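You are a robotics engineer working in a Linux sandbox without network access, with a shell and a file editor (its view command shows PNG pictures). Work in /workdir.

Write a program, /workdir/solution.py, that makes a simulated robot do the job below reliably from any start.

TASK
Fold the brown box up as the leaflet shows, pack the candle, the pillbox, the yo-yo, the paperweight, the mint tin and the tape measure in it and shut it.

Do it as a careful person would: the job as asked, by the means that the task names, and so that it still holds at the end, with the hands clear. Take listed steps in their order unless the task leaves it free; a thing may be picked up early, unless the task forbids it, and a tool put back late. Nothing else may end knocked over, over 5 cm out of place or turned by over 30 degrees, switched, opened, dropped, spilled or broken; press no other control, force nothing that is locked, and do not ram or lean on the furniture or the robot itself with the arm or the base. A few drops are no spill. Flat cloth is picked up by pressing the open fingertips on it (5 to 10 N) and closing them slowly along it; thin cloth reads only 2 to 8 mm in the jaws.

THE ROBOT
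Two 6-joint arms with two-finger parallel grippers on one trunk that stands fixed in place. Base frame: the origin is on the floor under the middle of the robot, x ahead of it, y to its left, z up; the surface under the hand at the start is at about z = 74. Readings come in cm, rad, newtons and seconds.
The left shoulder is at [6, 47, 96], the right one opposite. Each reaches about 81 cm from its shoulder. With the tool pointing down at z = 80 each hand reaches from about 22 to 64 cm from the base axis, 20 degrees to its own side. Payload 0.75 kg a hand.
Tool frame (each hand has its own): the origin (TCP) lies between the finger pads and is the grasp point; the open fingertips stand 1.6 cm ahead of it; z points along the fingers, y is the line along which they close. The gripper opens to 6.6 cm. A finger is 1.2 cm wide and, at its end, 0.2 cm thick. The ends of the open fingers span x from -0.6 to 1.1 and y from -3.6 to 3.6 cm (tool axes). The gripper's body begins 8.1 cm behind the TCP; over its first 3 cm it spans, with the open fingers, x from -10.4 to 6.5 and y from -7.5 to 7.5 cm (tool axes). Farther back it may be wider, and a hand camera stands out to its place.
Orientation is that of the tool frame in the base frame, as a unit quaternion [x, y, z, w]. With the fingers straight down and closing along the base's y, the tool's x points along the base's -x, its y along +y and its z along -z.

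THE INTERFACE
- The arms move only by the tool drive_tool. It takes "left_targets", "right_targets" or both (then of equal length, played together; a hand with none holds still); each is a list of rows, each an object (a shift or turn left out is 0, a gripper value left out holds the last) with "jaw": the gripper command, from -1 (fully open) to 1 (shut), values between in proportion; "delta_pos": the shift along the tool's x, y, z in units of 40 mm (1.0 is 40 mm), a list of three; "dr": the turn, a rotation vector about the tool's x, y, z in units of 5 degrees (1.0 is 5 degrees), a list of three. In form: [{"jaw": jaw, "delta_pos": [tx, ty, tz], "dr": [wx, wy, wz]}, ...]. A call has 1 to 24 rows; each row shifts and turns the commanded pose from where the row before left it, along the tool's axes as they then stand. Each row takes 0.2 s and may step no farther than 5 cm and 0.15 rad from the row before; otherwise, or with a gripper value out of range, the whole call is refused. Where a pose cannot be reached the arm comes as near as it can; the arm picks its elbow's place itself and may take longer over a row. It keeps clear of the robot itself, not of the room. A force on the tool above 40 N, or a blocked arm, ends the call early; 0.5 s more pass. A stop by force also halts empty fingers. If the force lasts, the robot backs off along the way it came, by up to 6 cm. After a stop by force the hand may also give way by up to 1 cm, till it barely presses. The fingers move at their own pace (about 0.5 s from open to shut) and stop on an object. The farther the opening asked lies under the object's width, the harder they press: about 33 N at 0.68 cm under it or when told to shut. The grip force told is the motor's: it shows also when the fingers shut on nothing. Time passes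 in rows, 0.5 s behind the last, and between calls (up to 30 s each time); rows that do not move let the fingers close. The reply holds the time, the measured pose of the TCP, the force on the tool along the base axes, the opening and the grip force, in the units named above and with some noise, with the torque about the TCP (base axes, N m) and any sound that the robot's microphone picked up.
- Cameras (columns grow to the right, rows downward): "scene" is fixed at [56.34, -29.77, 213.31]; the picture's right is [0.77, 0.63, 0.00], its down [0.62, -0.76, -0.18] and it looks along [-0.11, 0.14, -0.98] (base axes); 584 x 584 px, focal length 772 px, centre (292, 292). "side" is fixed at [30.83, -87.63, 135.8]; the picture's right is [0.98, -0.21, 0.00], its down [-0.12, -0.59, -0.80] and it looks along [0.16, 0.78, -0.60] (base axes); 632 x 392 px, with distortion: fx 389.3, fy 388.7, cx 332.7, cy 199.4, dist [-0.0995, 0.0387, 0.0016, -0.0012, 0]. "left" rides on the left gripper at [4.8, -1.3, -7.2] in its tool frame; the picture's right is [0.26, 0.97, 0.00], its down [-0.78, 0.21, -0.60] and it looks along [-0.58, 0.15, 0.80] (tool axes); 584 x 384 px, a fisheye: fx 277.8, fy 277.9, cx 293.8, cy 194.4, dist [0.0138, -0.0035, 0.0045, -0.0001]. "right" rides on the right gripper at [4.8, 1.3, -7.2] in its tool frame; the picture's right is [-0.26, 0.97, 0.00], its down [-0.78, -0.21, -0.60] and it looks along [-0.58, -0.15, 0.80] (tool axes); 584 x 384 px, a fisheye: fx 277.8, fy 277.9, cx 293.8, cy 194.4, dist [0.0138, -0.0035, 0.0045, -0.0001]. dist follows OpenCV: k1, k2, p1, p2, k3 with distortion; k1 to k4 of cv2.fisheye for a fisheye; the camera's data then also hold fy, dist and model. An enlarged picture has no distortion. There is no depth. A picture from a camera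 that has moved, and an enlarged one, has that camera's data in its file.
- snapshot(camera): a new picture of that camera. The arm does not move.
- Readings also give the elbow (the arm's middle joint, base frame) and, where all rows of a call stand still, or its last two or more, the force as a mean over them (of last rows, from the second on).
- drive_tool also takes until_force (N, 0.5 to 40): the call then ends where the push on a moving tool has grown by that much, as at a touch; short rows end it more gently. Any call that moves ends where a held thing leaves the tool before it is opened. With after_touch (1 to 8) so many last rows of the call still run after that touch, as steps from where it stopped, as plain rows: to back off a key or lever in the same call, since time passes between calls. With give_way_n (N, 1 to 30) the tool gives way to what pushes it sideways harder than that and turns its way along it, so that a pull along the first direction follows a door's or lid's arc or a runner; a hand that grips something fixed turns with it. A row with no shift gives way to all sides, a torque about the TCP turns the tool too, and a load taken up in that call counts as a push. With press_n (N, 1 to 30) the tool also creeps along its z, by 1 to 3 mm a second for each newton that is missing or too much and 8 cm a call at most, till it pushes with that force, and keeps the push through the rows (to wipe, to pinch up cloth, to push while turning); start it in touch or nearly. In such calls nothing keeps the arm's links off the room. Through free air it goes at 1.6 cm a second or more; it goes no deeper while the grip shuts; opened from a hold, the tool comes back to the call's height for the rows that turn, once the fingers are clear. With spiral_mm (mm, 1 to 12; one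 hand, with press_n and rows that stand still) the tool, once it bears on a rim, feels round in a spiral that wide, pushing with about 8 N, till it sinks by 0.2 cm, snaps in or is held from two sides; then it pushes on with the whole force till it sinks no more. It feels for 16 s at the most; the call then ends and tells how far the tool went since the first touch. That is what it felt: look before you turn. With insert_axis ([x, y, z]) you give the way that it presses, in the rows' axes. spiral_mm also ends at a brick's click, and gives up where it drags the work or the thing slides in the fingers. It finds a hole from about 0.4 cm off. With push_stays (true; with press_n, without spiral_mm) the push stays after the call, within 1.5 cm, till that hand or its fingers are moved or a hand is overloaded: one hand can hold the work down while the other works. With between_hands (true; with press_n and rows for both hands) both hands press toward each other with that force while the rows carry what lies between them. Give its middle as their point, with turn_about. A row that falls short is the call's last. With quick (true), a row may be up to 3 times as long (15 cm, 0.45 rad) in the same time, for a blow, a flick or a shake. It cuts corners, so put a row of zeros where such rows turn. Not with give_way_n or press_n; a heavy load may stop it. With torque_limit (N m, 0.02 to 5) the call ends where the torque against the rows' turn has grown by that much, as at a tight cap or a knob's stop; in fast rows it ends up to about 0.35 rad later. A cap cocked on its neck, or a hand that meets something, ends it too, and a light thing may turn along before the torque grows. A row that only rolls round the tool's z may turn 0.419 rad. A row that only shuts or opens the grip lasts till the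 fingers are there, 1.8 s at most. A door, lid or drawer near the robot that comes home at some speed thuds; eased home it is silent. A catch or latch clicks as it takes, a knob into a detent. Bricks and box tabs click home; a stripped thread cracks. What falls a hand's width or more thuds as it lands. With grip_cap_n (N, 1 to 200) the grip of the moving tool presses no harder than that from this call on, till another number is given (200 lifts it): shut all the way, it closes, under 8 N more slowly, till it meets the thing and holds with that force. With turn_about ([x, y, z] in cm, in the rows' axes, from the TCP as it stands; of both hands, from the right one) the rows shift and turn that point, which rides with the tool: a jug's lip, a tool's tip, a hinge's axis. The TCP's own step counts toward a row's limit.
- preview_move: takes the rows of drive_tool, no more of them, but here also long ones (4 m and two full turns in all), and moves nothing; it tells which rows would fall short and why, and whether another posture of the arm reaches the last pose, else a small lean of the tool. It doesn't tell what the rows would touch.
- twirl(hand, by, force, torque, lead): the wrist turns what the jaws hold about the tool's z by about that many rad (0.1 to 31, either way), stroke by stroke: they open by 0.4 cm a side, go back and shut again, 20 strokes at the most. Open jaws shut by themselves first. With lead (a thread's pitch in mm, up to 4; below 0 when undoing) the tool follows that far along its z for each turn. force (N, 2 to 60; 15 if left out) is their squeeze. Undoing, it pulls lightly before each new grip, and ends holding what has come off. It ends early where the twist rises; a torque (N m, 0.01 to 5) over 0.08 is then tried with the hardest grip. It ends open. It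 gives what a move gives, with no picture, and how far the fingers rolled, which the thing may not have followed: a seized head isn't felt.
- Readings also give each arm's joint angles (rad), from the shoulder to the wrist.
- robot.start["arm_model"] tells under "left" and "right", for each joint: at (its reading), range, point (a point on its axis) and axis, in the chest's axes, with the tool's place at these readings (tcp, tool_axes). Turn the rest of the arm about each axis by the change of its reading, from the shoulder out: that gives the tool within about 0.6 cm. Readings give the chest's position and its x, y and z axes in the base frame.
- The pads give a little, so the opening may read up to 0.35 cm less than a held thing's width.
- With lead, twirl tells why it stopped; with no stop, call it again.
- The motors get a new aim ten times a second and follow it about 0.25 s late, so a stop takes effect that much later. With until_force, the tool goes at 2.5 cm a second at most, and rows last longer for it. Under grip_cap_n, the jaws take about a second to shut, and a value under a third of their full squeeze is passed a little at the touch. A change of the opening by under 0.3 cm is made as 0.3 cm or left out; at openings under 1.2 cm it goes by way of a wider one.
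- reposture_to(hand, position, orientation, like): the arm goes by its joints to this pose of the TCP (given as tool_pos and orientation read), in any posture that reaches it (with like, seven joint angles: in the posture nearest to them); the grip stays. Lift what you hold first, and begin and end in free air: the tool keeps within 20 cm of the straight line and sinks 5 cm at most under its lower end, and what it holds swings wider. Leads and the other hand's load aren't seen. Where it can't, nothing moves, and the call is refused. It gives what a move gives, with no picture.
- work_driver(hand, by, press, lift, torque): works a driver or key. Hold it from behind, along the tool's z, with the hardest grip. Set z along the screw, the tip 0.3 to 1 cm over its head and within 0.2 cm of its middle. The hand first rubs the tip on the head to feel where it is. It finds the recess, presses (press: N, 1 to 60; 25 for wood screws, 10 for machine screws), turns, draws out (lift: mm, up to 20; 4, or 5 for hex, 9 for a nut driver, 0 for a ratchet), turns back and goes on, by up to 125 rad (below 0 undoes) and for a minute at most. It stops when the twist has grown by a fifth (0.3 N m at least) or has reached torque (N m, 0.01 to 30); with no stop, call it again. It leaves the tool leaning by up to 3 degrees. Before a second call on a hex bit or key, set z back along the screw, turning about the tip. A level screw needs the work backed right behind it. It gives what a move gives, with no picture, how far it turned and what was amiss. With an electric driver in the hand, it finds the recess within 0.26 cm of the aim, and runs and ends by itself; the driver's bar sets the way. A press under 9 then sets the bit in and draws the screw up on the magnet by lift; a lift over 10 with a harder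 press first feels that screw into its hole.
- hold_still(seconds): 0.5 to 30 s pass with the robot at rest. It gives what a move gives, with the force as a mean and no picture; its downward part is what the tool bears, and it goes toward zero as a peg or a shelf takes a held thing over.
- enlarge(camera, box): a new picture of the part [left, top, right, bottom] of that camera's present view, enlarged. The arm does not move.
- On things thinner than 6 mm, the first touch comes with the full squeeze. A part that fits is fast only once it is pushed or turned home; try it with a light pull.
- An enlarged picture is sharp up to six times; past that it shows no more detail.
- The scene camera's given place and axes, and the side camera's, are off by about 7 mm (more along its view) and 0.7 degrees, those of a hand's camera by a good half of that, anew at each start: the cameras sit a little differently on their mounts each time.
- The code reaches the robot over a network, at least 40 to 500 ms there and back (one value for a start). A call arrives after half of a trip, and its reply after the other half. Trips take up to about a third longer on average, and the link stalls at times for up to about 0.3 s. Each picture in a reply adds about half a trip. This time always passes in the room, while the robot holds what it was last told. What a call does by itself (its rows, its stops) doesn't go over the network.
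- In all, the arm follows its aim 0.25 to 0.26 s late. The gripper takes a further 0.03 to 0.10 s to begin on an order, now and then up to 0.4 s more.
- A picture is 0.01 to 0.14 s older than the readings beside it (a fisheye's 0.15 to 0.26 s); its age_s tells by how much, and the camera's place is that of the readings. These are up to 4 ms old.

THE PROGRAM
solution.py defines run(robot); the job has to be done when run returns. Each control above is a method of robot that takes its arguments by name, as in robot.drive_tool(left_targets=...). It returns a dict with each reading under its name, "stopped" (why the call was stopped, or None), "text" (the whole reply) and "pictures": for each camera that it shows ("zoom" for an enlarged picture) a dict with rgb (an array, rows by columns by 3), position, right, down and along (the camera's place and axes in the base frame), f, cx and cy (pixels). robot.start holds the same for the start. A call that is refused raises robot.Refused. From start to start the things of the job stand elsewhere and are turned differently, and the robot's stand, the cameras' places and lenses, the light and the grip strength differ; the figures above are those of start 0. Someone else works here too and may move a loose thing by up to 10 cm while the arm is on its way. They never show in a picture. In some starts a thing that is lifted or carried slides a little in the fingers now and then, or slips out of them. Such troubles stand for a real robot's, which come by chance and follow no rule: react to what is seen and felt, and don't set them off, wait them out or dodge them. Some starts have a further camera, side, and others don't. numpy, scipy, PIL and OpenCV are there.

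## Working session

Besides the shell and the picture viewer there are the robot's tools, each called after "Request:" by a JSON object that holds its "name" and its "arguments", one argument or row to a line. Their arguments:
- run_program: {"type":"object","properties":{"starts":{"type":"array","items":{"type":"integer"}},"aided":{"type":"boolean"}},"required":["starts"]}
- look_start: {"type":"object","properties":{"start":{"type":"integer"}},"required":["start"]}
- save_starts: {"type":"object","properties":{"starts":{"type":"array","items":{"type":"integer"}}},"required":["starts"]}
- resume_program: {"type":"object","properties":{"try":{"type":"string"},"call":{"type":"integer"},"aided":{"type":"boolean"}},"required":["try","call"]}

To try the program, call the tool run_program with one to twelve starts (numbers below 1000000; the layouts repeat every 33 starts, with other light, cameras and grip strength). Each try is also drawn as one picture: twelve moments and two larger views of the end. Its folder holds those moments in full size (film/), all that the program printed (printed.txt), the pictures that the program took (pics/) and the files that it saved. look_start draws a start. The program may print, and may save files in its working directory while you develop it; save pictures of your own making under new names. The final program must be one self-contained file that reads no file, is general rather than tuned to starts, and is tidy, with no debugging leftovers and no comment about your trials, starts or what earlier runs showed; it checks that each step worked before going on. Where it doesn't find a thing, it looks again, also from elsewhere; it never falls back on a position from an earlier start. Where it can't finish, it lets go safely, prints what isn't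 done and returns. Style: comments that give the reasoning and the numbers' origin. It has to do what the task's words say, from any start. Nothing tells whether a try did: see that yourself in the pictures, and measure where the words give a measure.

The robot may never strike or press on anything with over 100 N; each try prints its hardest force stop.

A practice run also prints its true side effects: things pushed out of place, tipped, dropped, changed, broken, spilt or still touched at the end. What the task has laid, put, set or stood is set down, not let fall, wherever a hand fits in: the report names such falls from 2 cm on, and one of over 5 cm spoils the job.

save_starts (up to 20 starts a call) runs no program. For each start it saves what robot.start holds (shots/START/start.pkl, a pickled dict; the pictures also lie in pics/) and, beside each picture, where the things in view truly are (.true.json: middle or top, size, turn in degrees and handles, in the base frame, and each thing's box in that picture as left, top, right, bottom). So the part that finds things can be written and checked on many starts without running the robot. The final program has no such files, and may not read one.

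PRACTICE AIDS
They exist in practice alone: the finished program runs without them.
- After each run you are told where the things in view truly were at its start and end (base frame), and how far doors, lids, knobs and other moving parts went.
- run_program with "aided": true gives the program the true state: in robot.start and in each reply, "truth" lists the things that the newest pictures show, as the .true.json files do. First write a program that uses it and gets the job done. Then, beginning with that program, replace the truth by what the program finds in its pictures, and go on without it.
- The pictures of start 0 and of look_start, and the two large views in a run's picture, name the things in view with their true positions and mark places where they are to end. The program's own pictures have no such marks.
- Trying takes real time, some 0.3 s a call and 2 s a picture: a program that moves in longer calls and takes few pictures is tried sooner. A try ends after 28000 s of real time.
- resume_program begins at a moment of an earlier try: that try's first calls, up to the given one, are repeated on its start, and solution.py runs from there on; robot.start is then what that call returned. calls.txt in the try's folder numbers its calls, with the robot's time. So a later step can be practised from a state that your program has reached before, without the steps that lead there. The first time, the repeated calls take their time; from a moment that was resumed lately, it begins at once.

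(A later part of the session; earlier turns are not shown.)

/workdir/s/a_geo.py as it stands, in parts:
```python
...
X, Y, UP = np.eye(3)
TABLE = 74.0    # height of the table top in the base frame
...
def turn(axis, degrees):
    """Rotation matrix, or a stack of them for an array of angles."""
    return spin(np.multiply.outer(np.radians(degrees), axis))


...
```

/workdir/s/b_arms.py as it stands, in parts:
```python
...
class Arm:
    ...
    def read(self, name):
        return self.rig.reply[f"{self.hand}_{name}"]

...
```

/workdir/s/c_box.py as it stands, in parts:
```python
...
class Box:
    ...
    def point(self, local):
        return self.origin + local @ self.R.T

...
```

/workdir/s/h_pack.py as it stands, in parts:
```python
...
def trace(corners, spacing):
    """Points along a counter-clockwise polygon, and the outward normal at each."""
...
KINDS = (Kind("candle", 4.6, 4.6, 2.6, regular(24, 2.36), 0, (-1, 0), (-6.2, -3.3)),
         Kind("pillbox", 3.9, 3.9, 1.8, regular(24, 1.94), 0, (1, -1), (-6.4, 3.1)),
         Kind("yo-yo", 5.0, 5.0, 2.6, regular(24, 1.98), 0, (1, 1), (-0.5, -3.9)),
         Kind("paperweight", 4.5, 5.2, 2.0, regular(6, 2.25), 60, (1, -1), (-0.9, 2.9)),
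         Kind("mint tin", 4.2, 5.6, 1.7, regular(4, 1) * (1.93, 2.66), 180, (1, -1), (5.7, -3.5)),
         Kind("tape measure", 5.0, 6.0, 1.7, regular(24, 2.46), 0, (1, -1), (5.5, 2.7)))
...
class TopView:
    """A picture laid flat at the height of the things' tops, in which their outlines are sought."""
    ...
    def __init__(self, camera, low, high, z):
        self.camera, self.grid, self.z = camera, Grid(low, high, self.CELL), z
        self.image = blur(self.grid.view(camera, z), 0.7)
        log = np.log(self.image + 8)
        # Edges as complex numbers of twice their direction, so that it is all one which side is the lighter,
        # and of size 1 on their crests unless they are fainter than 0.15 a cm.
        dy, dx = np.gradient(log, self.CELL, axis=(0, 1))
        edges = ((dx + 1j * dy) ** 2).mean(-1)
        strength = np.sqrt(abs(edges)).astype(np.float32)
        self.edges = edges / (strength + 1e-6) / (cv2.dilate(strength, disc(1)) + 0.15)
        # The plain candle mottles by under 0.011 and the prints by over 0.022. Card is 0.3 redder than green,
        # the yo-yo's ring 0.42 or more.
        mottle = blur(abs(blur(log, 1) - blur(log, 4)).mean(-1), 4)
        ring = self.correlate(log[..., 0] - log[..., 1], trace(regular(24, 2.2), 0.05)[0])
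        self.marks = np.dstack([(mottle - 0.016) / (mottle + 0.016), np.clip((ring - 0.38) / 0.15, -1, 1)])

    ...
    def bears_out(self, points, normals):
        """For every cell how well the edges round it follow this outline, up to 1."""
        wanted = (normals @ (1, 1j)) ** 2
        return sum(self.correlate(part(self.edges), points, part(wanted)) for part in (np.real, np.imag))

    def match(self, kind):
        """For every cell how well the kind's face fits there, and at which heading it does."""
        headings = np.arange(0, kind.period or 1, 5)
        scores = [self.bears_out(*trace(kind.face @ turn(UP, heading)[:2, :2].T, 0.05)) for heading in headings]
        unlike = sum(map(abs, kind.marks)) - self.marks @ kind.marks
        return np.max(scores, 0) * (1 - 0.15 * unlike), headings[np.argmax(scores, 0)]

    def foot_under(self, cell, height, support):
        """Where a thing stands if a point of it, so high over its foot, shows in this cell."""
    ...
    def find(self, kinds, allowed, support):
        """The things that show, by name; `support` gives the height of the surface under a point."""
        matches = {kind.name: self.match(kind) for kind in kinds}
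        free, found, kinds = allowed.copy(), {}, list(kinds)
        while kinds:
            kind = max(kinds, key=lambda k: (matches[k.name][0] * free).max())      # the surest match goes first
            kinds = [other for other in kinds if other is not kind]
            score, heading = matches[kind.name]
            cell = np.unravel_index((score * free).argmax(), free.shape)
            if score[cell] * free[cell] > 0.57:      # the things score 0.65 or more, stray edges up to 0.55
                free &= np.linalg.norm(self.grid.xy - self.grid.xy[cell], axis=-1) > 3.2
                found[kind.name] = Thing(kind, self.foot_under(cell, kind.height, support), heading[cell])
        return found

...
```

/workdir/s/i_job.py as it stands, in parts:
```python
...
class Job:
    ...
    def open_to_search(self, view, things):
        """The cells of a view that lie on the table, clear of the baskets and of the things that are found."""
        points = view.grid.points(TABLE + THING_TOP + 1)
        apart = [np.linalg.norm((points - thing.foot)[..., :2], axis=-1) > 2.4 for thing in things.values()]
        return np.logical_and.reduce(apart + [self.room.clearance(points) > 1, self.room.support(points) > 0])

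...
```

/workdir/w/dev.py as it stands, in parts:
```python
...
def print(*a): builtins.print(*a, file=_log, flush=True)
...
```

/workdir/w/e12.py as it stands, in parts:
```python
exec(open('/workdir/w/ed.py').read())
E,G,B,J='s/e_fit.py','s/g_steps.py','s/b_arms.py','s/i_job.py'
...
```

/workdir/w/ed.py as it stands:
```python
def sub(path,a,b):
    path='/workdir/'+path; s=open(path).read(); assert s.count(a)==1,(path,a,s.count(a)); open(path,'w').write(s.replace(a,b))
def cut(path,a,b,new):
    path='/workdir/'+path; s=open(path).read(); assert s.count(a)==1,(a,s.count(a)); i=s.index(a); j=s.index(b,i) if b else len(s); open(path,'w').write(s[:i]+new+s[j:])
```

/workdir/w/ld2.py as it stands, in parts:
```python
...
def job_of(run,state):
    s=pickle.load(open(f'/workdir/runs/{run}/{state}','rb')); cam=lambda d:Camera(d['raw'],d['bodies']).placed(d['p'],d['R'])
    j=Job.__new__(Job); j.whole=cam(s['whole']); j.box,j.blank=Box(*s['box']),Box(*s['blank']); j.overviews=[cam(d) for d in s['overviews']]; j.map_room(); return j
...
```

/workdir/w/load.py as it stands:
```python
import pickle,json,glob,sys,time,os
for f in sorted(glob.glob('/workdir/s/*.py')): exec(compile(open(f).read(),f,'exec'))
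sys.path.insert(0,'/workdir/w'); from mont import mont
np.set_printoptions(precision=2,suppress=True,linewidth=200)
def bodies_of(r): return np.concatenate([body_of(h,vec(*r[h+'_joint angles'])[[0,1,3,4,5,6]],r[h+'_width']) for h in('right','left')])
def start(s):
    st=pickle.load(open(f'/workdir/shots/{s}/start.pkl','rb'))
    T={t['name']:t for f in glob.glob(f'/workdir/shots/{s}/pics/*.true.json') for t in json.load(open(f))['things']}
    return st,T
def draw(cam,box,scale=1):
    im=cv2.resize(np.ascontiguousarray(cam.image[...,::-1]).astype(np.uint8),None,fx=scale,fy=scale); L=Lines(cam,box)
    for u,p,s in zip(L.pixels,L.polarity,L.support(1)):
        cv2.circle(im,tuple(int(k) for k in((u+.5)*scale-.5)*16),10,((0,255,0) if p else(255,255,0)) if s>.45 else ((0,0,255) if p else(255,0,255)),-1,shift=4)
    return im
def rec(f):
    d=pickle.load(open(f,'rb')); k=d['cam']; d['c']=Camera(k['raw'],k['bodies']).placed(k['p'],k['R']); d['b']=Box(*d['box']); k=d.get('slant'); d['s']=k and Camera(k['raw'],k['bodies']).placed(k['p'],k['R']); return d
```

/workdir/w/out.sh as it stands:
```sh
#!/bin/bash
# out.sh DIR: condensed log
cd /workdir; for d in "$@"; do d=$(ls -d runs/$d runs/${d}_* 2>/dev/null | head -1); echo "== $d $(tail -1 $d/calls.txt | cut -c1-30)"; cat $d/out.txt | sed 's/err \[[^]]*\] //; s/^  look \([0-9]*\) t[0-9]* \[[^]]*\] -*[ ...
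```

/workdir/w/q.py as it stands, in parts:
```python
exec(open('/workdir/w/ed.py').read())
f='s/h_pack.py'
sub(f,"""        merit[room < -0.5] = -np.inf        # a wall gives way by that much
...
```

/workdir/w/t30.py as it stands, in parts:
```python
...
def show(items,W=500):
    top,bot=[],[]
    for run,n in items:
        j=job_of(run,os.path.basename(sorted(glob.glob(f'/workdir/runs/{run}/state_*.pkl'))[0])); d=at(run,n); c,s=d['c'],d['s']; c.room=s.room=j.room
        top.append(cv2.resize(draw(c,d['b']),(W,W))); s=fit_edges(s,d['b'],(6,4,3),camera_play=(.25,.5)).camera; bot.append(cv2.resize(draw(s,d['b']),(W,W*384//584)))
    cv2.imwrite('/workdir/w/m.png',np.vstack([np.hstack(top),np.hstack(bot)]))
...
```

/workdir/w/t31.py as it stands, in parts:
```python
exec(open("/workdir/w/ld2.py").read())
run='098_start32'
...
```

```bash
cd /workdir; python3 - <<'E'
exec(open('/workdir/w/ed.py').read())
sub('s/h_pack.py','''        """For every cell how well the kind's face fits there, and at which heading it does."""
        headings = np.arange(0, kind.period or 1, 5)
        scores = [self.bears_out(*trace(kind.face @ turn(UP, heading)[:2, :2].T, 0.05)) for heading in headings]
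''','''        """For every cell how well the kind's face fits there, and at which heading it does.

        The rims are rounded, so with the light their outline shows up to 4 % smaller."""
        headings = np.arange(0, kind.period or 1, 5)
        scores = [np.max([self.bears_out(*trace(size * kind.face @ turn(UP, heading)[:2, :2].T, 0.05))
                          for size in (1, 0.98, 0.96)], 0) for heading in headings]
''')
sub('s/h_pack.py','(1.93, 2.66)','(1.9, 2.62)')
E
cat > w/t32.py <<'E'
exec(open("/workdir/w/ld2.py").read())
rows={k.name:[] for k in KINDS}; t0=time.time(); cnt=0
for run in sorted(glob.glob(sys.argv[1])):
    run=os.path.basename(run); fs=sorted(glob.glob(f'/workdir/runs/{run}/d*_things.pkl'))
    if not fs or run.endswith('t32'): continue
    j=job_of(run,os.path.basename(sorted(glob.glob(f'/workdir/runs/{run}/state_*.pkl'))[0]))
    for f in fs[::3]+fs[-1:]:
        d=rec(f); j.box=d['b']; d['c'].room=j.room
        if d['c'].focal[0]>2000: print(run,d['n'],'fallen search'); continue
        floor = j.box.point(np.array([(x, y, 0) for x in (-10, 10) for y in (-9, 9)]))
        places = np.r_[floor[:, :2], j.room.grid.xy[j.room.off_board < 0]]
        v=TopView(d['c'],places.min(0)-5,places.max(0)+5,TABLE+2.6); ok=j.open_to_search(v,{}); F=v.find(KINDS,ok,j.support); cnt+=1
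        if len(F)<6: print(run,d['n'],'missing',[k.name for k in KINDS if k.name not in F]); continue
        free=j.open_to_search(v,F)
        for k in KINDS:
            m=v.match(k)[0]; near=np.linalg.norm(v.grid.xy-F[k.name].foot[:2],axis=-1)<1.2
            others=np.max([(m*(np.linalg.norm(v.grid.xy-t.foot[:2],axis=-1)<2.4)).max() for n,t in F.items() if n!=k.name])
            rows[k.name].append(((m*near).max(),(m*free).max(),others,(m*near).max()-others))
print(cnt,time.time()-t0)
for n,r in rows.items(): print(n,len(r),np.percentile(r,[0,5,50,95,100],axis=0).T.round(2).tolist())
E
timeout 560 python3 w/t32.py '/workdir/runs/098_start*'
```

```text
098_start107 935 fallen search
098_start107 1016 fallen search
098_start107 1092 fallen search
098_start107 1163 fallen search
098_start109 963 fallen search
098_start109 1040 fallen search
098_start115 1144 fallen search
098_start116 886 fallen search
098_start116 979 fallen search
098_start116 1072 fallen search
51 265.58629631996155
candle 51 [[0.72, 0.72, 0.76, 0.8, 0.81], [0.22, 0.23, 0.25, 0.3, 0.31], [0.57, 0.58, 0.59, 0.64, 0.69], [0.05, 0.12, 0.17, 0.22, 0.23]]
pillbox 51 [[0.76, 0.79, 0.83, 0.86, 0.86], [0.25, 0.26, 0.29, 0.32, 0.34], [0.51, 0.52, 0.55, 0.57, 0.57], [0.23, 0.24, 0.27, 0.33, 0.34]]
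yo-yo 51 [[0.78, 0.79, 0.82, 0.86, 0.86], [0.17, 0.18, 0.2, 0.22, 0.23], [0.48, 0.52, 0.57, 0.61, 0.61], [0.2, 0.21, 0.27, 0.29, 0.33]]
paperweight 51 [[0.72, 0.77, 0.81, 0.84, 0.84], [0.24, 0.25, 0.29, 0.34, 0.36], [0.54, 0.59, 0.61, 0.63, 0.64], [0.11, 0.16, 0.2, 0.24, 0.28]]
mint tin 51 [[0.71, 0.72, 0.76, 0.82, 0.83], [0.3, 0.34, 0.4, 0.48, 0.49], [0.35, 0.36, 0.37, 0.4, 0.41], [0.31, 0.34, 0.38, 0.45, 0.47]]
tape measure 51 [[0.65, 0.7, 0.79, 0.81, 0.81], [0.23, 0.23, 0.28, 0.36, 0.4], [0.62, 0.62, 0.69, 0.72, 0.73], [-0.04, 0.01, 0.09, 0.17, 0.18]]
```

```bash
cd /workdir; cat > w/t32.py <<'E'
exec(open("/workdir/w/ld2.py").read())
S=[]; t0=time.time()
for run in sorted(glob.glob(sys.argv[1])):
    run=os.path.basename(run); fs=sorted(glob.glob(f'/workdir/runs/{run}/d*_things.pkl'))
    if not fs or run.endswith('t32'): continue
    j=job_of(run,os.path.basename(sorted(glob.glob(f'/workdir/runs/{run}/state_*.pkl'))[0]))
    for f in fs[::3]+fs[-1:]:
        d=rec(f); j.box=d['b']; d['c'].room=j.room
        if d['c'].focal[0]>2000: print(run,d['n'],'fallen search'); continue
        floor = j.box.point(np.array([(x, y, 0) for x in (-10, 10) for y in (-9, 9)]))
        places = np.r_[floor[:, :2], j.room.grid.xy[j.room.off_board < 0]]
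        v=TopView(d['c'],places.min(0)-5,places.max(0)+5,TABLE+2.6); M={k.name:v.match(k) for k in KINDS}; v.match=lambda k:M[k.name]
        ok=j.open_to_search(v,{}); F=v.find(KINDS,ok,j.support)
        if len(F)<6: print(run,d['n'],'missing',[k.name for k in KINDS if k.name not in F]); continue
        S.append([[(M[a.name][0]*(np.linalg.norm(v.grid.xy-F[b.name].foot[:2],axis=-1)<2.4)).max() for b in KINDS] for a in KINDS])
S=np.array(S); D=np.einsum('nii->ni',S); print(len(S),time.time()-t0); print('max'); print(S.max(0)); print('min own',D.min(0)); print('greedy margin'); print((np.maximum(D[:,:,None],D[:,None,:])-S).min(0))
E
timeout 560 python3 w/t32.py '/workdir/runs/098_start*' > w/o1.txt & timeout 560 python3 w/t32.py '/workdir/runs/090_start*' > w/o2.txt; wait; cat w/o1.txt w/o2.txt | grep -v fallen; grep -c fallen w/o2.txt
```

```text
51 151.35686445236206
max
[[0.81 0.45 0.56 0.54 0.28 0.69]
 [0.37 0.86 0.57 0.4  0.4  0.51]
 [0.26 0.61 0.86 0.27 0.28 0.37]
 [0.54 0.49 0.51 0.84 0.39 0.64]
 [0.35 0.4  0.39 0.41 0.83 0.38]
 [0.73 0.55 0.6  0.69 0.36 0.81]]
min own [0.72 0.76 0.78 0.72 0.71 0.65]
greedy margin
[[0.   0.36 0.23 0.25 0.46 0.05]
 [0.45 0.   0.26 0.4  0.39 0.28]
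 [0.56 0.2  0.   0.52 0.51 0.43]
 [0.23 0.33 0.28 0.   0.38 0.17]
 [0.41 0.4  0.43 0.37 0.   0.39]
 [0.04 0.29 0.2  0.1  0.42 0.  ]]
63 156.54081630706787
max
[[0.8  0.45 0.59 0.58 0.31 0.69]
 [0.38 0.86 0.59 0.39 0.41 0.5 ]
 [0.26 0.61 0.86 0.27 0.28 0.37]
 [0.53 0.48 0.51 0.84 0.38 0.65]
 [0.34 0.41 0.41 0.4  0.84 0.39]
 [0.74 0.57 0.6  0.67 0.36 0.81]]
min own [0.71 0.75 0.76 0.65 0.68 0.67]
greedy margin
[[0.   0.33 0.18 0.15 0.46 0.07]
 [0.41 0.   0.26 0.42 0.36 0.3 ]
 [0.53 0.21 0.   0.53 0.51 0.43]
 [0.22 0.34 0.28 0.   0.4  0.15]
 [0.43 0.41 0.39 0.4  0.   0.39]
 [0.04 0.25 0.22 0.14 0.41 0.  ]]
8
```

```bash
cd /workdir; python3 - <<'E'
exec(open('/workdir/w/ed.py').read())
sub('s/h_pack.py','''        self.marks = np.dstack([(mottle - 0.016) / (mottle + 0.016), np.clip((ring - 0.38) / 0.15, -1, 1)])''','''        self.marks = np.clip(np.dstack([2.5 * (mottle - 0.016) / (mottle + 0.016), (ring - 0.38) / 0.15]), -1, 1)''')
sub('w/t32.py',"        S.append(","        G.append([(M[a.name][0]*j.open_to_search(v,F)).max() for a in KINDS]); S.append(")
sub('w/t32.py',"S=[];","S=[]; G=[];")
sub('w/t32.py',"print('min own'","print('stray',np.max(G,0)); print('min own'")
E
timeout 560 python3 w/t32.py '/workdir/runs/098_start*' > w/o1.txt & timeout 560 python3 w/t32.py '/workdir/runs/090_start*' > w/o2.txt; wait; cat w/o1.txt w/o2.txt | grep -v fallen; grep -c fallen w/o2.txt
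```

```text
51 187.9180986881256
max
[[0.89 0.43 0.53 0.51 0.27 0.71]
 [0.38 0.9  0.61 0.41 0.43 0.53]
 [0.25 0.65 0.91 0.29 0.3  0.39]
 [0.54 0.5  0.54 0.88 0.42 0.66]
 [0.37 0.43 0.4  0.43 0.87 0.39]
 [0.7  0.57 0.63 0.73 0.38 0.84]]
stray [0.34 0.35 0.25 0.38 0.5  0.41]
min own [0.72 0.82 0.82 0.75 0.75 0.63]
greedy margin
[[0.   0.41 0.32 0.33 0.51 0.11]
 [0.48 0.   0.26 0.42 0.42 0.29]
 [0.59 0.21 0.   0.54 0.53 0.44]
 [0.28 0.34 0.29 0.   0.39 0.17]
 [0.44 0.43 0.45 0.39 0.   0.41]
 [0.11 0.31 0.21 0.1  0.43 0.  ]]
63 197.51874160766602
max
[[0.87 0.42 0.56 0.62 0.28 0.67]
 [0.38 0.9  0.62 0.41 0.43 0.52]
 [0.25 0.63 0.91 0.29 0.31 0.39]
 [0.51 0.49 0.53 0.88 0.41 0.68]
 [0.36 0.42 0.42 0.42 0.88 0.41]
 [0.73 0.6  0.62 0.7  0.38 0.84]]
stray [0.3  0.37 0.26 0.37 0.51 0.38]
min own [0.74 0.78 0.79 0.6  0.72 0.68]
greedy margin
[[0.   0.44 0.24 0.14 0.48 0.16]
 [0.44 0.   0.25 0.43 0.36 0.31]
 [0.57 0.21 0.   0.54 0.52 0.45]
 [0.27 0.37 0.29 0.   0.41 0.16]
 [0.46 0.42 0.42 0.42 0.   0.42]
 [0.09 0.26 0.24 0.14 0.42 0.  ]]
8
```

```bash
cd /workdir; python3 - <<'E'
exec(open('/workdir/w/ed.py').read())
sub('s/h_pack.py','> 0.57:      # the things score 0.65 or more, stray edges up to 0.55','> 0.56:      # the things score 0.6 or more, stray edges up to 0.51')
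E
ls shots; (python3 w/mock.py 0 1 2 4 5 6 7 8 9 10 11 12 13 14 15 > w/o1.txt 2>&1 & python3 w/mock.py 16 17 18 19 20 21 22 23 24 25 26 27 28 29 30 31 > w/o2.txt 2>&1; wait); cat w/o1.txt w/o2.txt | cut -c1-330; cat w/build.sh
```

```text
0
1
10
11
12
13
14
15
16
17
18
19
2
20
21
22
23
24
25
26
27
28
29
3
30
31
4
5
6
7
8
9
0 t1257 n533 cpu16 Foldtfs>(41,-15,-8) Earfei>(38,-18,-8) RollFriis>(39,-12,4) maxpitch 25 | BAD  | GAP RollFriis:-0.8
1 t1279 n542 cpu19 Foldtfs>(43,-13,-8) Earbei>(38,-18,-8) RollFriis>(39,-12,4) maxpitch 0 | BAD  | GAP RollFriis:-0.8
2 t1290 n543 cpu17 Foldtfs>(42,-10,-12) Earbei>(37,-18,-12) RollFriis>(39,-12,4) maxpitch 30 | BAD  | GAP RollFriis:-0.8
4 t1292 n550 cpu15 cal>(39,-16,20) Earfei>(41,-16,-16) Earfei>(36,-20,-8) RollFriis>(39,-12,4) maxpitch 15 | BAD  | GAP RollFriis:-0.8
5 t1258 n533 cpu18 Foldtfs>(40,-11,-4) Earfei>(38,-18,-4) RollFriis>(39,-12,4) maxpitch 25 | BAD  | GAP RollFriis:-0.8
6 t1281 n543 cpu20 cal>(39,-16,23) Foldtfs>(40,-16,-8) Earfei>(38,-18,-8) RollFriis>(39,-12,4) maxpitch 0 | BAD  | GAP RollFriis:-0.8
7 t1255 n531 cpu22 Earfei>(36,-16,-8) RollFriis>(39,-12,4) maxpitch 0 | BAD  | GAP RollFriis:-0.8
8 t1283 n542 cpu17 cal>(41,-12,1) Earbei>(37,-17,0) RollFriis>(39,-12,4) maxpitch 0 | BAD  | GAP RollFriis:-0.8
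9 t1386 n579 cpu23 cal>(43,-8,-30) Earfei>(43,-9,-28) Earfei>(39,-19,-12) RollFriis>(43,-10,-8) BackEatbe>(41,-11,12) Shutstl>(41,-9,4) maxpitch 15 | BAD carry:-1.5/4.8 | GAP RollFriis:-1.5
10 t1281 n540 cpu16 cal>(46,-12,-32) Earfei>(38,-18,-8) RollFriis>(39,-12,4) maxpitch 25 | BAD  | GAP RollFriis:-0.8
11 t1300 n549 cpu20 cal>(43,-20,-29) Foldtwt>(41,-22,-16) RaiseFtfw>(35,-24,8) RollFriis>(38,-13,4) Packttm>(37,-13,32) Shutstl>(36,-12,0) maxpitch 35 | BAD  | GAP RollFriis:-1.5
12 t1327 n560 cpu20 cal>(37,-21,17) Foldtns>(43,-27,-32) RaiseFtfw>(35,-20,-12) RollFriis>(35,-12,32) BackEatbe>(35,-15,16) Shutstl>(34,-13,-4) maxpitch 40 | BAD Foldtfw:-1.1/6.4 | GAP RollFriis:-0.2
13 t1261 n538 cpu18 cal>(41,-12,-1) Earbei>(37,-16,-4) RollFriis>(39,-12,4) maxpitch 0 | BAD  | GAP RollFriis:-0.8
14 t1273 n541 cpu15 cal>(41,-12,-2) Earbei>(37,-16,-4) RollFriis>(39,-12,4) maxpitch 0 | BAD  | GAP RollFriis:-0.8
15 t1336 n562 cpu18 cal>(44,-13,4) Foldtfs>(44,-15,-12) Earfei>(40,-22,0) RollFriis>(41,-11,0) Packttm>(40,-12,8) Shutstl>(41,-9,4) maxpitch 15 | BAD  | GAP RollFriis:-1.5
16 t1262 n533 cpu16 Earfei>(36,-16,-8) RollFriis>(39,-12,4) maxpitch 15 | BAD  | GAP RollFriis:-0.8
17 t1270 n538 cpu17 Foldtns>(42,-11,-9) Earbei>(37,-17,-8) RollFriis>(39,-12,4) maxpitch 10 | BAD  | GAP RollFriis:-0.8
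18 t1332 n560 cpu22 cal>(43,-21,15) Foldtfs>(46,-22,-16) Earfei>(40,-23,16) RaiseFtfw>(40,-21,20) RollFriis>(39,-13,4) [RollFriis -0.4] Packttm>(42,-18,4) Shutstl>(39,-11,4) maxpitch 35 | BAD  | GAP RollFriis:-1.5
19 t1347 n564 cpu22 cal>(44,-14,8) Foldtfs>(44,-14,-12) Earfei>(41,-24,8) RaiseFtfw>(41,-19,8) RollFriis>(41,-11,4) Packttm>(42,-11,16) Shutstl>(42,-8,8) maxpitch 25 | BAD  | GAP RollFriis:-1.5
20 t1272 n538 cpu23 Foldtns>(42,-13,-2) Earbei>(37,-16,-4) RollFriis>(39,-12,4) maxpitch 5 | BAD  | GAP RollFriis:-0.8
21 t1413 n591 cpu19 cal>(46,-11,-30) Foldtfs>(48,-13,-30) Foldtfs>(49,-13,-30) Earbei>(41,-22,-4) RaiseFtfw>(41,-18,0) RollFriis>(41,-11,0) Packttm>(42,-11,16) Shutstl>(42,-8,8) maxpitch 0 | BAD  | GAP RollFriis:-1.5
22 t1331 n566 cpu23 Foldtfs>(42,-16,-8) Earfei>(39,-19,-8) RollFriis>(43,-10,-8) BackEatbe>(41,-11,12) Shutstl>(41,-9,4) maxpitch 0 | BAD carry:-1.5/8.6 | GAP RollFriis:-1.5
23 t1245 n534 cpu18 cal>(38,-16,-24) Foldtns>(42,-16,-24) Earfei>(39,-20,0) RollFriis>(39,-12,4) maxpitch 25 | BAD  | GAP RollFriis:-0.8
24 t1349 n566 cpu19 Foldtns>(44,-14,9) Foldtfs>(44,-14,-12) Earfei>(40,-20,-8) RollFriis>(43,-10,-8) BackEatbe>(41,-11,12) maxpitch 30 | BAD carry:-1.5/9.0 | GAP RollFriis:-1.5
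25 t1280 n542 cpu17 cal>(41,-11,-18) Earfei>(37,-17,-8) RollFriis>(39,-12,4) maxpitch 5 | BAD  | GAP RollFriis:-0.8
26 t1366 n575 cpu22 cal>(45,-12,-5) Foldtfs>(43,-13,-8) Earbei>(42,-23,-8) RaiseFtfw>(42,-19,8) RollFriis>(42,-10,8) Packttm>(42,-11,16) Shutstl>(42,-8,8) maxpitch 25 | BAD  | GAP RollFriis:-0.8
27 t1280 n541 cpu17 Foldtns>(41,-8,-13) Earbei>(37,-17,-8) RollFriis>(39,-12,4) maxpitch 5 | BAD  | GAP RollFriis:-0.8
28 t1246 n531 cpu16 Foldtfs>(43,-14,-12) Earfei>(38,-18,-8) RollFriis>(39,-12,4) maxpitch 25 | BAD  | GAP RollFriis:-0.8
29 t1232 n528 cpu17 cal>(40,-17,-11) Earfei>(36,-22,0) RollFriis>(39,-12,4) Packttm>(35,-14,4) maxpitch 25 | BAD  | GAP RollFriis:-0.8
30 t1319 n560 cpu21 cal>(40,-12,-33) Foldtfs>(42,-14,-33) Earfei>(37,-18,-12) RollFriis>(39,-12,4) Shutstl>(38,-10,4) maxpitch 5 | BAD  | GAP RollFriis:-0.8
31 t1369 n571 cpu17 Foldtns>(46,-11,20) [Foldtns -0.6] [Foldtns -0.6] Foldtfs>(43,-13,-8) Earbei>(43,-25,-8) RaiseFtfw>(43,-11,-8) BackEatbe>(43,-10,20) Shutstl>(43,-8,8) maxpitch 5 | BAD Foldtns:-1.5/9.0 | GAP RollFriis:-1.5
#!/bin/bash
# build.sh [TRUST] [RESUME] [UNTIL]
cd /workdir; cat s/*.py w/dev.py > solution.py
printf 'VERBOSE=%s\nRESUME="%s"\nUNTIL="%s"\nFROM="%s"\n' "${1:-1}" "$2" "$3" "$4" >> solution.py
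python3 -c "exec(open('/workdir/solution.py').read())"; rm -f out.txt
```

Request:
{"name": "save_starts", "arguments": {
  "starts": [32,123,130,36,69]
}}

```text
shots/32: start.pkl, pics/000_scene.true.json, pics/000_right.true.json, pics/000_left.true.json, pics/000_side.true.json
shots/123: start.pkl, pics/000_scene.true.json, pics/000_right.true.json, pics/000_left.true.json, pics/000_side.true.json
shots/130: start.pkl, pics/000_scene.true.json, pics/000_right.true.json, pics/000_left.true.json, pics/000_side.true.json
shots/36: start.pkl, pics/000_scene.true.json, pics/000_right.true.json, pics/000_left.true.json, pics/000_side.true.json
shots/69: start.pkl, pics/000_scene.true.json, pics/000_right.true.json, pics/000_left.true.json, pics/000_side.true.json
```

```bash
cd /workdir; python3 w/mock.py 32 123 130 3 36 69 | cut -c1-500; ls runs/098_start130/state* runs/098_start123/state* runs/098_start32/state*; w/build.sh 1 098_start130/state_405.pkl "" ""
```

```text
32 t1277 n537 cpu17 Foldtfs>(41,-7,-16) Earbei>(36,-16,-8) RollFriis>(39,-12,4) maxpitch 15 | BAD  | GAP RollFriis:-0.8
123 t1359 n567 cpu15 Foldtns>(44,-14,9) Foldtfs>(44,-14,-12) Earfei>(41,-22,-8) RaiseFtfw>(42,-11,-8) BackEatbe>(41,-11,12) maxpitch 30 | BAD carry:-1.5/9.0 | GAP RollFriis:-1.5
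130 t1342 n564 cpu14 Foldtns>(44,-14,20) [Foldtns -0.6] [Foldtns -0.6] Foldtfs>(43,-13,-8) Earbei>(42,-23,-8) RaiseFtfw>(42,-11,-8) BackEatbe>(41,-11,12) maxpitch 5 | BAD carry:-1.5/9.0 | GAP RollFriis:-1.5
Stopped (a pose is out of the left arm's reach); looking again.
Stopped (a pose is out of the left arm's reach); looking again.
Stopped (a pose is out of the left arm's reach); looking again.
Stopped (a pose is out of the left arm's reach); looking again.
Stopped (a pose is out of the left arm's reach); looking again.
3 t1108 n510 cpu23 cal6 cal>(26,-31,-53) cal4 Foldtns>(33,-37,-60) Earbei>(44,-31,-60) Foldtwt>(43,-33,-56) RaiseFtfw>(31,-38,-56) RaiseFtfw>(26,-29,-32) [RaiseFtfw -5.0] [RaiseFtfw -0.8] RollFriis>(31,-24,-44) [RollFriis -6.2] Foldtfw>(36,-25,-32) Foldtnw>(47,-35,-56) Foldtnw>(49,-33,-56) [Foldtnw -0.7] Foldftt>(49,-29,-48) [Foldftt -0.2] [BackEatbe -25.6] [RaiseBtbw -4.6] [RaiseBtbw -25.6] Packttm>(26,-36,-12) Packttm>(32,-28,-8) Packttm>(32,-27,0) Shutstl>(26,-22,-4) [Shutstl -2.4] [Shutstl -
Stopped (a pose is out of the left arm's reach); looking again.
Stopped (a pose is out of the left arm's reach); looking again.
Stopped (a pose is out of the left arm's reach); looking again.
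Stopped (a pose is out of the left arm's reach); looking again.
Stopped (a pose is out of the left arm's reach); looking again.
36 t1007 n476 cpu24 cal6 cal>(26,-33,-53) cal4 Foldtns>(30,-37,-60) Foldtns>(31,-36,-60) Earbei>(46,-29,-60) Earbei>(39,-32,-60) Earfei>(38,-34,-60) RaiseFtfw>(26,-38,-44) RaiseFtfw>(26,-29,-32) [RaiseFtfw -6.2] [RaiseFtfw -0.8] RollFriis>(30,-25,-44) [RollFriis -6.7] Foldtfw>(35,-26,-40) [Foldtfw -2.8] [Foldtfw -3.0] [Foldtfw -3.0] Foldtnw>(41,-34,-56) Foldtnw>(49,-30,-56) [Foldtnw -0.7] Foldftt>(49,-27,-52) [Foldftt -1.9] [Foldftt -0.6] [Foldftt -0.6] BackEatbe>(47,-28,-52) [BackEatbe -24.4] [
Stopped (a pose is out of the left arm's reach); looking again.
Stopped (a pose is out of the left arm's reach); looking again.
Stopped (a pose is out of the left arm's reach); looking again.
Stopped (a pose is out of the left arm's reach); looking again.
Stopped (a pose is out of the left arm's reach); looking again.
69 t1205 n549 cpu32 cal6 cal>(26,-32,-53) cal4 Foldtns>(32,-38,-60) Earbei>(42,-31,-60) RaiseFtfw>(32,-38,-52) RaiseFtfw>(26,-30,-28) [RaiseFtfw -5.0] [RaiseFtfw -0.4] RollFriis>(31,-25,-40) [RollFriis -6.8] Foldtfw>(35,-25,-32) [Foldtfw -0.4] Foldtfw>(33,-25,-24) [Foldtfw -0.6] [Foldtfw -0.6] Foldtnw>(47,-34,-56) Foldtnw>(49,-32,-56) [Foldtnw -0.7] Foldftt>(49,-28,-48) [Foldftt -0.2] BackEatbe>(34,-36,-44) BackEatbe>(33,-25,-20) [BackEatbe -8.8] RaiseBtbw>(27,-23,-16) RaiseBtbw>(27,-23,-8) [Rai
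runs/098_start123/state_190.pkl
runs/098_start123/state_367.pkl
runs/098_start123/state_400.pkl
runs/098_start123/state_421.pkl
runs/098_start123/state_443.pkl
runs/098_start123/state_93.pkl
runs/098_start130/state_174.pkl
runs/098_start130/state_330.pkl
runs/098_start130/state_362.pkl
runs/098_start130/state_383.pkl
runs/098_start130/state_405.pkl
runs/098_start130/state_77.pkl
runs/098_start32/state_1001.pkl
runs/098_start32/state_1032.pkl
runs/098_start32/state_1063.pkl
runs/098_start32/state_1093.pkl
runs/098_start32/state_1124.pkl
runs/098_start32/state_1155.pkl
runs/098_start32/state_1186.pkl
runs/098_start32/state_1217.pkl
runs/098_start32/state_1248.pkl
runs/098_start32/state_1279.pkl
runs/098_start32/state_1310.pkl
runs/098_start32/state_1341.pkl
runs/098_start32/state_1372.pkl
runs/098_start32/state_1403.pkl
runs/098_start32/state_141.pkl
runs/098_start32/state_1434.pkl
runs/098_start32/state_1464.pkl
runs/098_start32/state_1495.pkl
runs/098_start32/state_1526.pkl
runs/098_start32/state_1557.pkl
runs/098_start32/state_221.pkl
runs/098_start32/state_244.pkl
runs/098_start32/state_276.pkl
runs/098_start32/state_298.pkl
runs/098_start32/state_321.pkl
runs/098_start32/state_347.pkl
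runs/098_start32/state_378.pkl
runs/098_start32/state_419.pkl
runs/098_start32/state_459.pkl
runs/098_start32/state_570.pkl
runs/098_start32/state_614.pkl
runs/098_start32/state_640.pkl
runs/098_start32/state_663.pkl
runs/098_start32/state_674.pkl
runs/098_start32/state_697.pkl
runs/098_start32/state_712.pkl
runs/098_start32/state_737.pkl
runs/098_start32/state_76.pkl
runs/098_start32/state_761.pkl
runs/098_start32/state_783.pkl
runs/098_start32/state_808.pkl
runs/098_start32/state_830.pkl
runs/098_start32/state_856.pkl
runs/098_start32/state_876.pkl
runs/098_start32/state_909.pkl
runs/098_start32/state_940.pkl
runs/098_start32/state_970.pkl
```

Request:
{"name": "look_start", "arguments": {
  "start": 36
}}

```text
time_s: 0.0
left_tool_pos: [34.86, 5.32, 97.95]
left_orientation: [0.002, 1.0, 0.008, -0.004]
left_ft_force: [0.1, -0.1, -0.1]
left_moment: [0.01, 0.0, 0.02]
left_width: 6.59
left_finger_force: 0.0
left_joint angles: [0.967, 0.564, 0.0, 1.018, -0.002, 1.578, 0.96]
left_elbow: [18.0, 29.71, 118.2]
right_tool_pos: [43.07, -38.0, 104.5]
right_orientation: [-0.002, 1.0, -0.001, -0.005]
right_ft_force: [-1.2, 0.8, 0.4]
right_moment: [0.0, 0.05, 0.01]
right_width: 6.59
right_finger_force: 0.0
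right_joint angles: [0.237, 0.082, 0.0, 1.518, 0.002, 1.552, 0.234]
right_elbow: [14.2, -45.0, 125.39]
chest position: [0.01, 0.02, 96.0]
chest axes: [[1.0, -0.0002, 0.0], [0.0002, 1.0, 0.0], [0.0, 0.0, 1.0]]
pictures: runs/100_start36/pics/000_scene.png, runs/100_start36/pics/000_right.png, runs/100_start36/pics/000_left.png, runs/100_start36/pics/000_side.png
```

View /workdir/runs/100_start36/pics/000_scene.png

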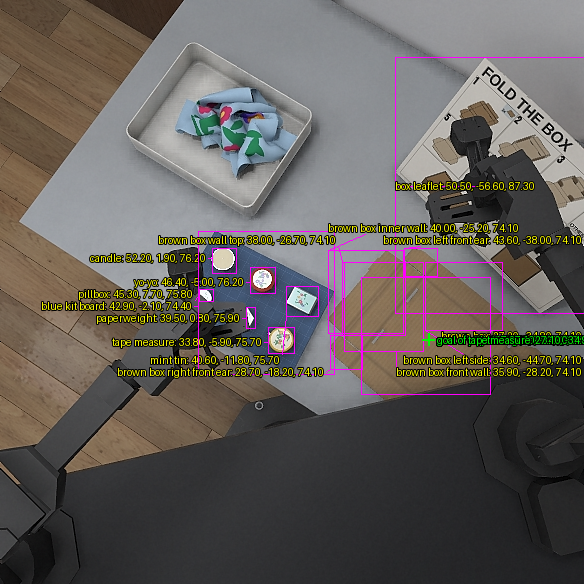

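Request:
{"name": "resume_program", "arguments": {
  "try": "098_start130",
  "call": 405
}}

```text
start 130: the program ran to its end; ended at 2092 s after 694 calls; force stops 0; side effects: none; picture: runs/101_start130/film.png
truly, at the start (base frame, cm): brown box middle [47.0, -8.6, 74.1], turned -160.0 degrees; candle middle [39.7, 28.4, 76.2], turned -91.0 degrees; brown box inside top [47.1, -8.7, 74.3], turned -160.0 degrees; pillbox middle [39.5, 19.4, 75.8], turned -91.0 degrees; yo-yo middle [48.7, 28.2, 76.2], turned -91.0 degrees; paperweight middle [48.5, 19.2, 75.9], turned -91.0 degrees; mint tin middle [57.7, 28.0, 75.7], turned -91.0 degrees; tape measure middle [57.2, 19.0, 75.7], turned -91.0 degrees; brown box right front ear middle [31.6, -2.2, 74.1], turned to -0.0 degrees (shut 90.0, open 0.0); brown box right side middle [35.3, -12.7, 74.1], turned to 0.0 degrees (shut 90.0, open 0.0); brown box wall top middle [42.5, 4.2, 74.1], turned to -0.0 degrees (shut 90.0, open 0.0); brown box front wall middle [43.4, 1.7, 74.1], turned to -0.0 degrees (shut 90.0, open 0.0); brown box inner wall middle [41.6, 6.6, 74.1], turned to 0.0 degrees (shut 90.0, open 0.0); blue kit board middle [48.6, 23.7, 74.4], turned -91.0 degrees; brown box right back ear middle [39.0, -23.0, 74.1], turned to 0.0 degrees (shut 90.0, open 0.0); brown box left front ear middle [55.0, 6.1, 74.1], turned to -0.0 degrees (shut 90.0, open 0.0)
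truly, at the end (base frame, cm): brown box middle [40.8, -8.8, 74.1], turned -176.0 degrees; candle middle [34.7, -12.2, 75.6], turned -132.0 degrees; brown box inside top [40.8, -9.0, 74.3], turned -176.0 degrees; pillbox middle [34.7, -6.0, 75.2], turned -104.0 degrees; yo-yo middle [40.5, -12.7, 75.6], turned 166.0 degrees; paperweight middle [39.5, -5.9, 75.3], turned -56.0 degrees; mint tin middle [46.4, -11.8, 75.1], turned -87.0 degrees; tape measure middle [45.9, -5.4, 75.2], turned -145.0 degrees; brown box right back ear middle [33.8, -17.7, 76.4], turned to 89.3 degrees (shut 90.0, open 0.0); brown box back wall middle [41.4, -17.6, 76.4], turned to 87.1 degrees (shut 90.0, open 0.0); brown box left back ear middle [49.0, -16.6, 76.4], turned to 89.4 degrees (shut 90.0, open 0.0); brown box lid middle [40.9, -9.6, 78.9], turned to 91.5 degrees (shut 90.0, open 0.0); brown box right lid wing middle [31.2, -9.9, 77.1], turned to 92.4 degrees (shut 90.0, open 0.0); blue kit board middle [48.6, 23.7, 74.4], turned -91.0 degrees; brown box right side middle [30.7, -9.6, 76.4], turned to 89.2 degrees (shut 90.0, open 0.0); brown box right front ear middle [32.9, -1.0, 76.4], turned to 89.6 degrees (shut 90.0, open 0.0)
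truly, parts that move: brown box right front ear turns from 90 (shut) to 0 (open) degrees: -0 at the start, -28.6 to 128.1 on the way, 89.6 at the end; brown box right side turns from 90 (shut) to 0 (open) degrees: 0 at the start, 0 to 146.8 on the way, 89.2 at the end; brown box wall top turns from 90 (shut) to 0 (open) degrees: -0 at the start, -0 to 98.4 on the way, 80.6 at the end; brown box front wall turns from 90 (shut) to 0 (open) degrees: -0 at the start, -0.1 to 90.7 on the way, 89.4 at the end; brown box inner wall turns from 90 (shut) to 0 (open) degrees: 0 at the start, -0.9 to 108.5 on the way, 98.3 at the end; brown box right back ear turns from 90 (shut) to 0 (open) degrees: 0 at the start, -28.5 to 172 on the way, 89.3 at the end; brown box left front ear turns from 90 (shut) to 0 (open) degrees: -0 at the start, -14.3 to 122.4 on the way, 89.7 at the end; brown box back wall turns from 90 (shut) to 0 (open) degrees: -0 at the start, -0.8 to 90.7 on the way, 87.1 at the end
```

```bash
cd /workdir; w/build.sh 1 "" "" ""; cat w/o2.sh
```

```text
#!/bin/bash
# very condensed log
cd /workdir; W=${W:-100} w/out.sh "$@" | sed 's/way [lr] [^;]*;//g; s/move \([0-9]*\) \([a-z]*\)[^;]* \(l\|r\)\(eft\|ight\)[^;]*;/m\1 \2 \3;/g; s/cal right.*//; s/looking again.;//g; s/the force on the tool passed its limit at//g; s/ \(taken\|nested\|in\|down\) F[^;]*;//g; s/packing the[^:]*:/pack:/; s/ \(folding\|turning\|raising\|rolling\|squaring\) the / /; s/ nfe0\/-[0-9]*//g; s/ [fn]be0\/-[0-9]*//g; s/\([0-9]\)\/[0-9]*;/\1;/g; s/ [fn]be[0-9]*\/[0-9]*//g; s/;  */;/g; s/;@[0-9]*;/;/g' | tr '\n' '|' | sed 's/|==/\n==/g' | cut -c1-${C:-2600}; echo
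```

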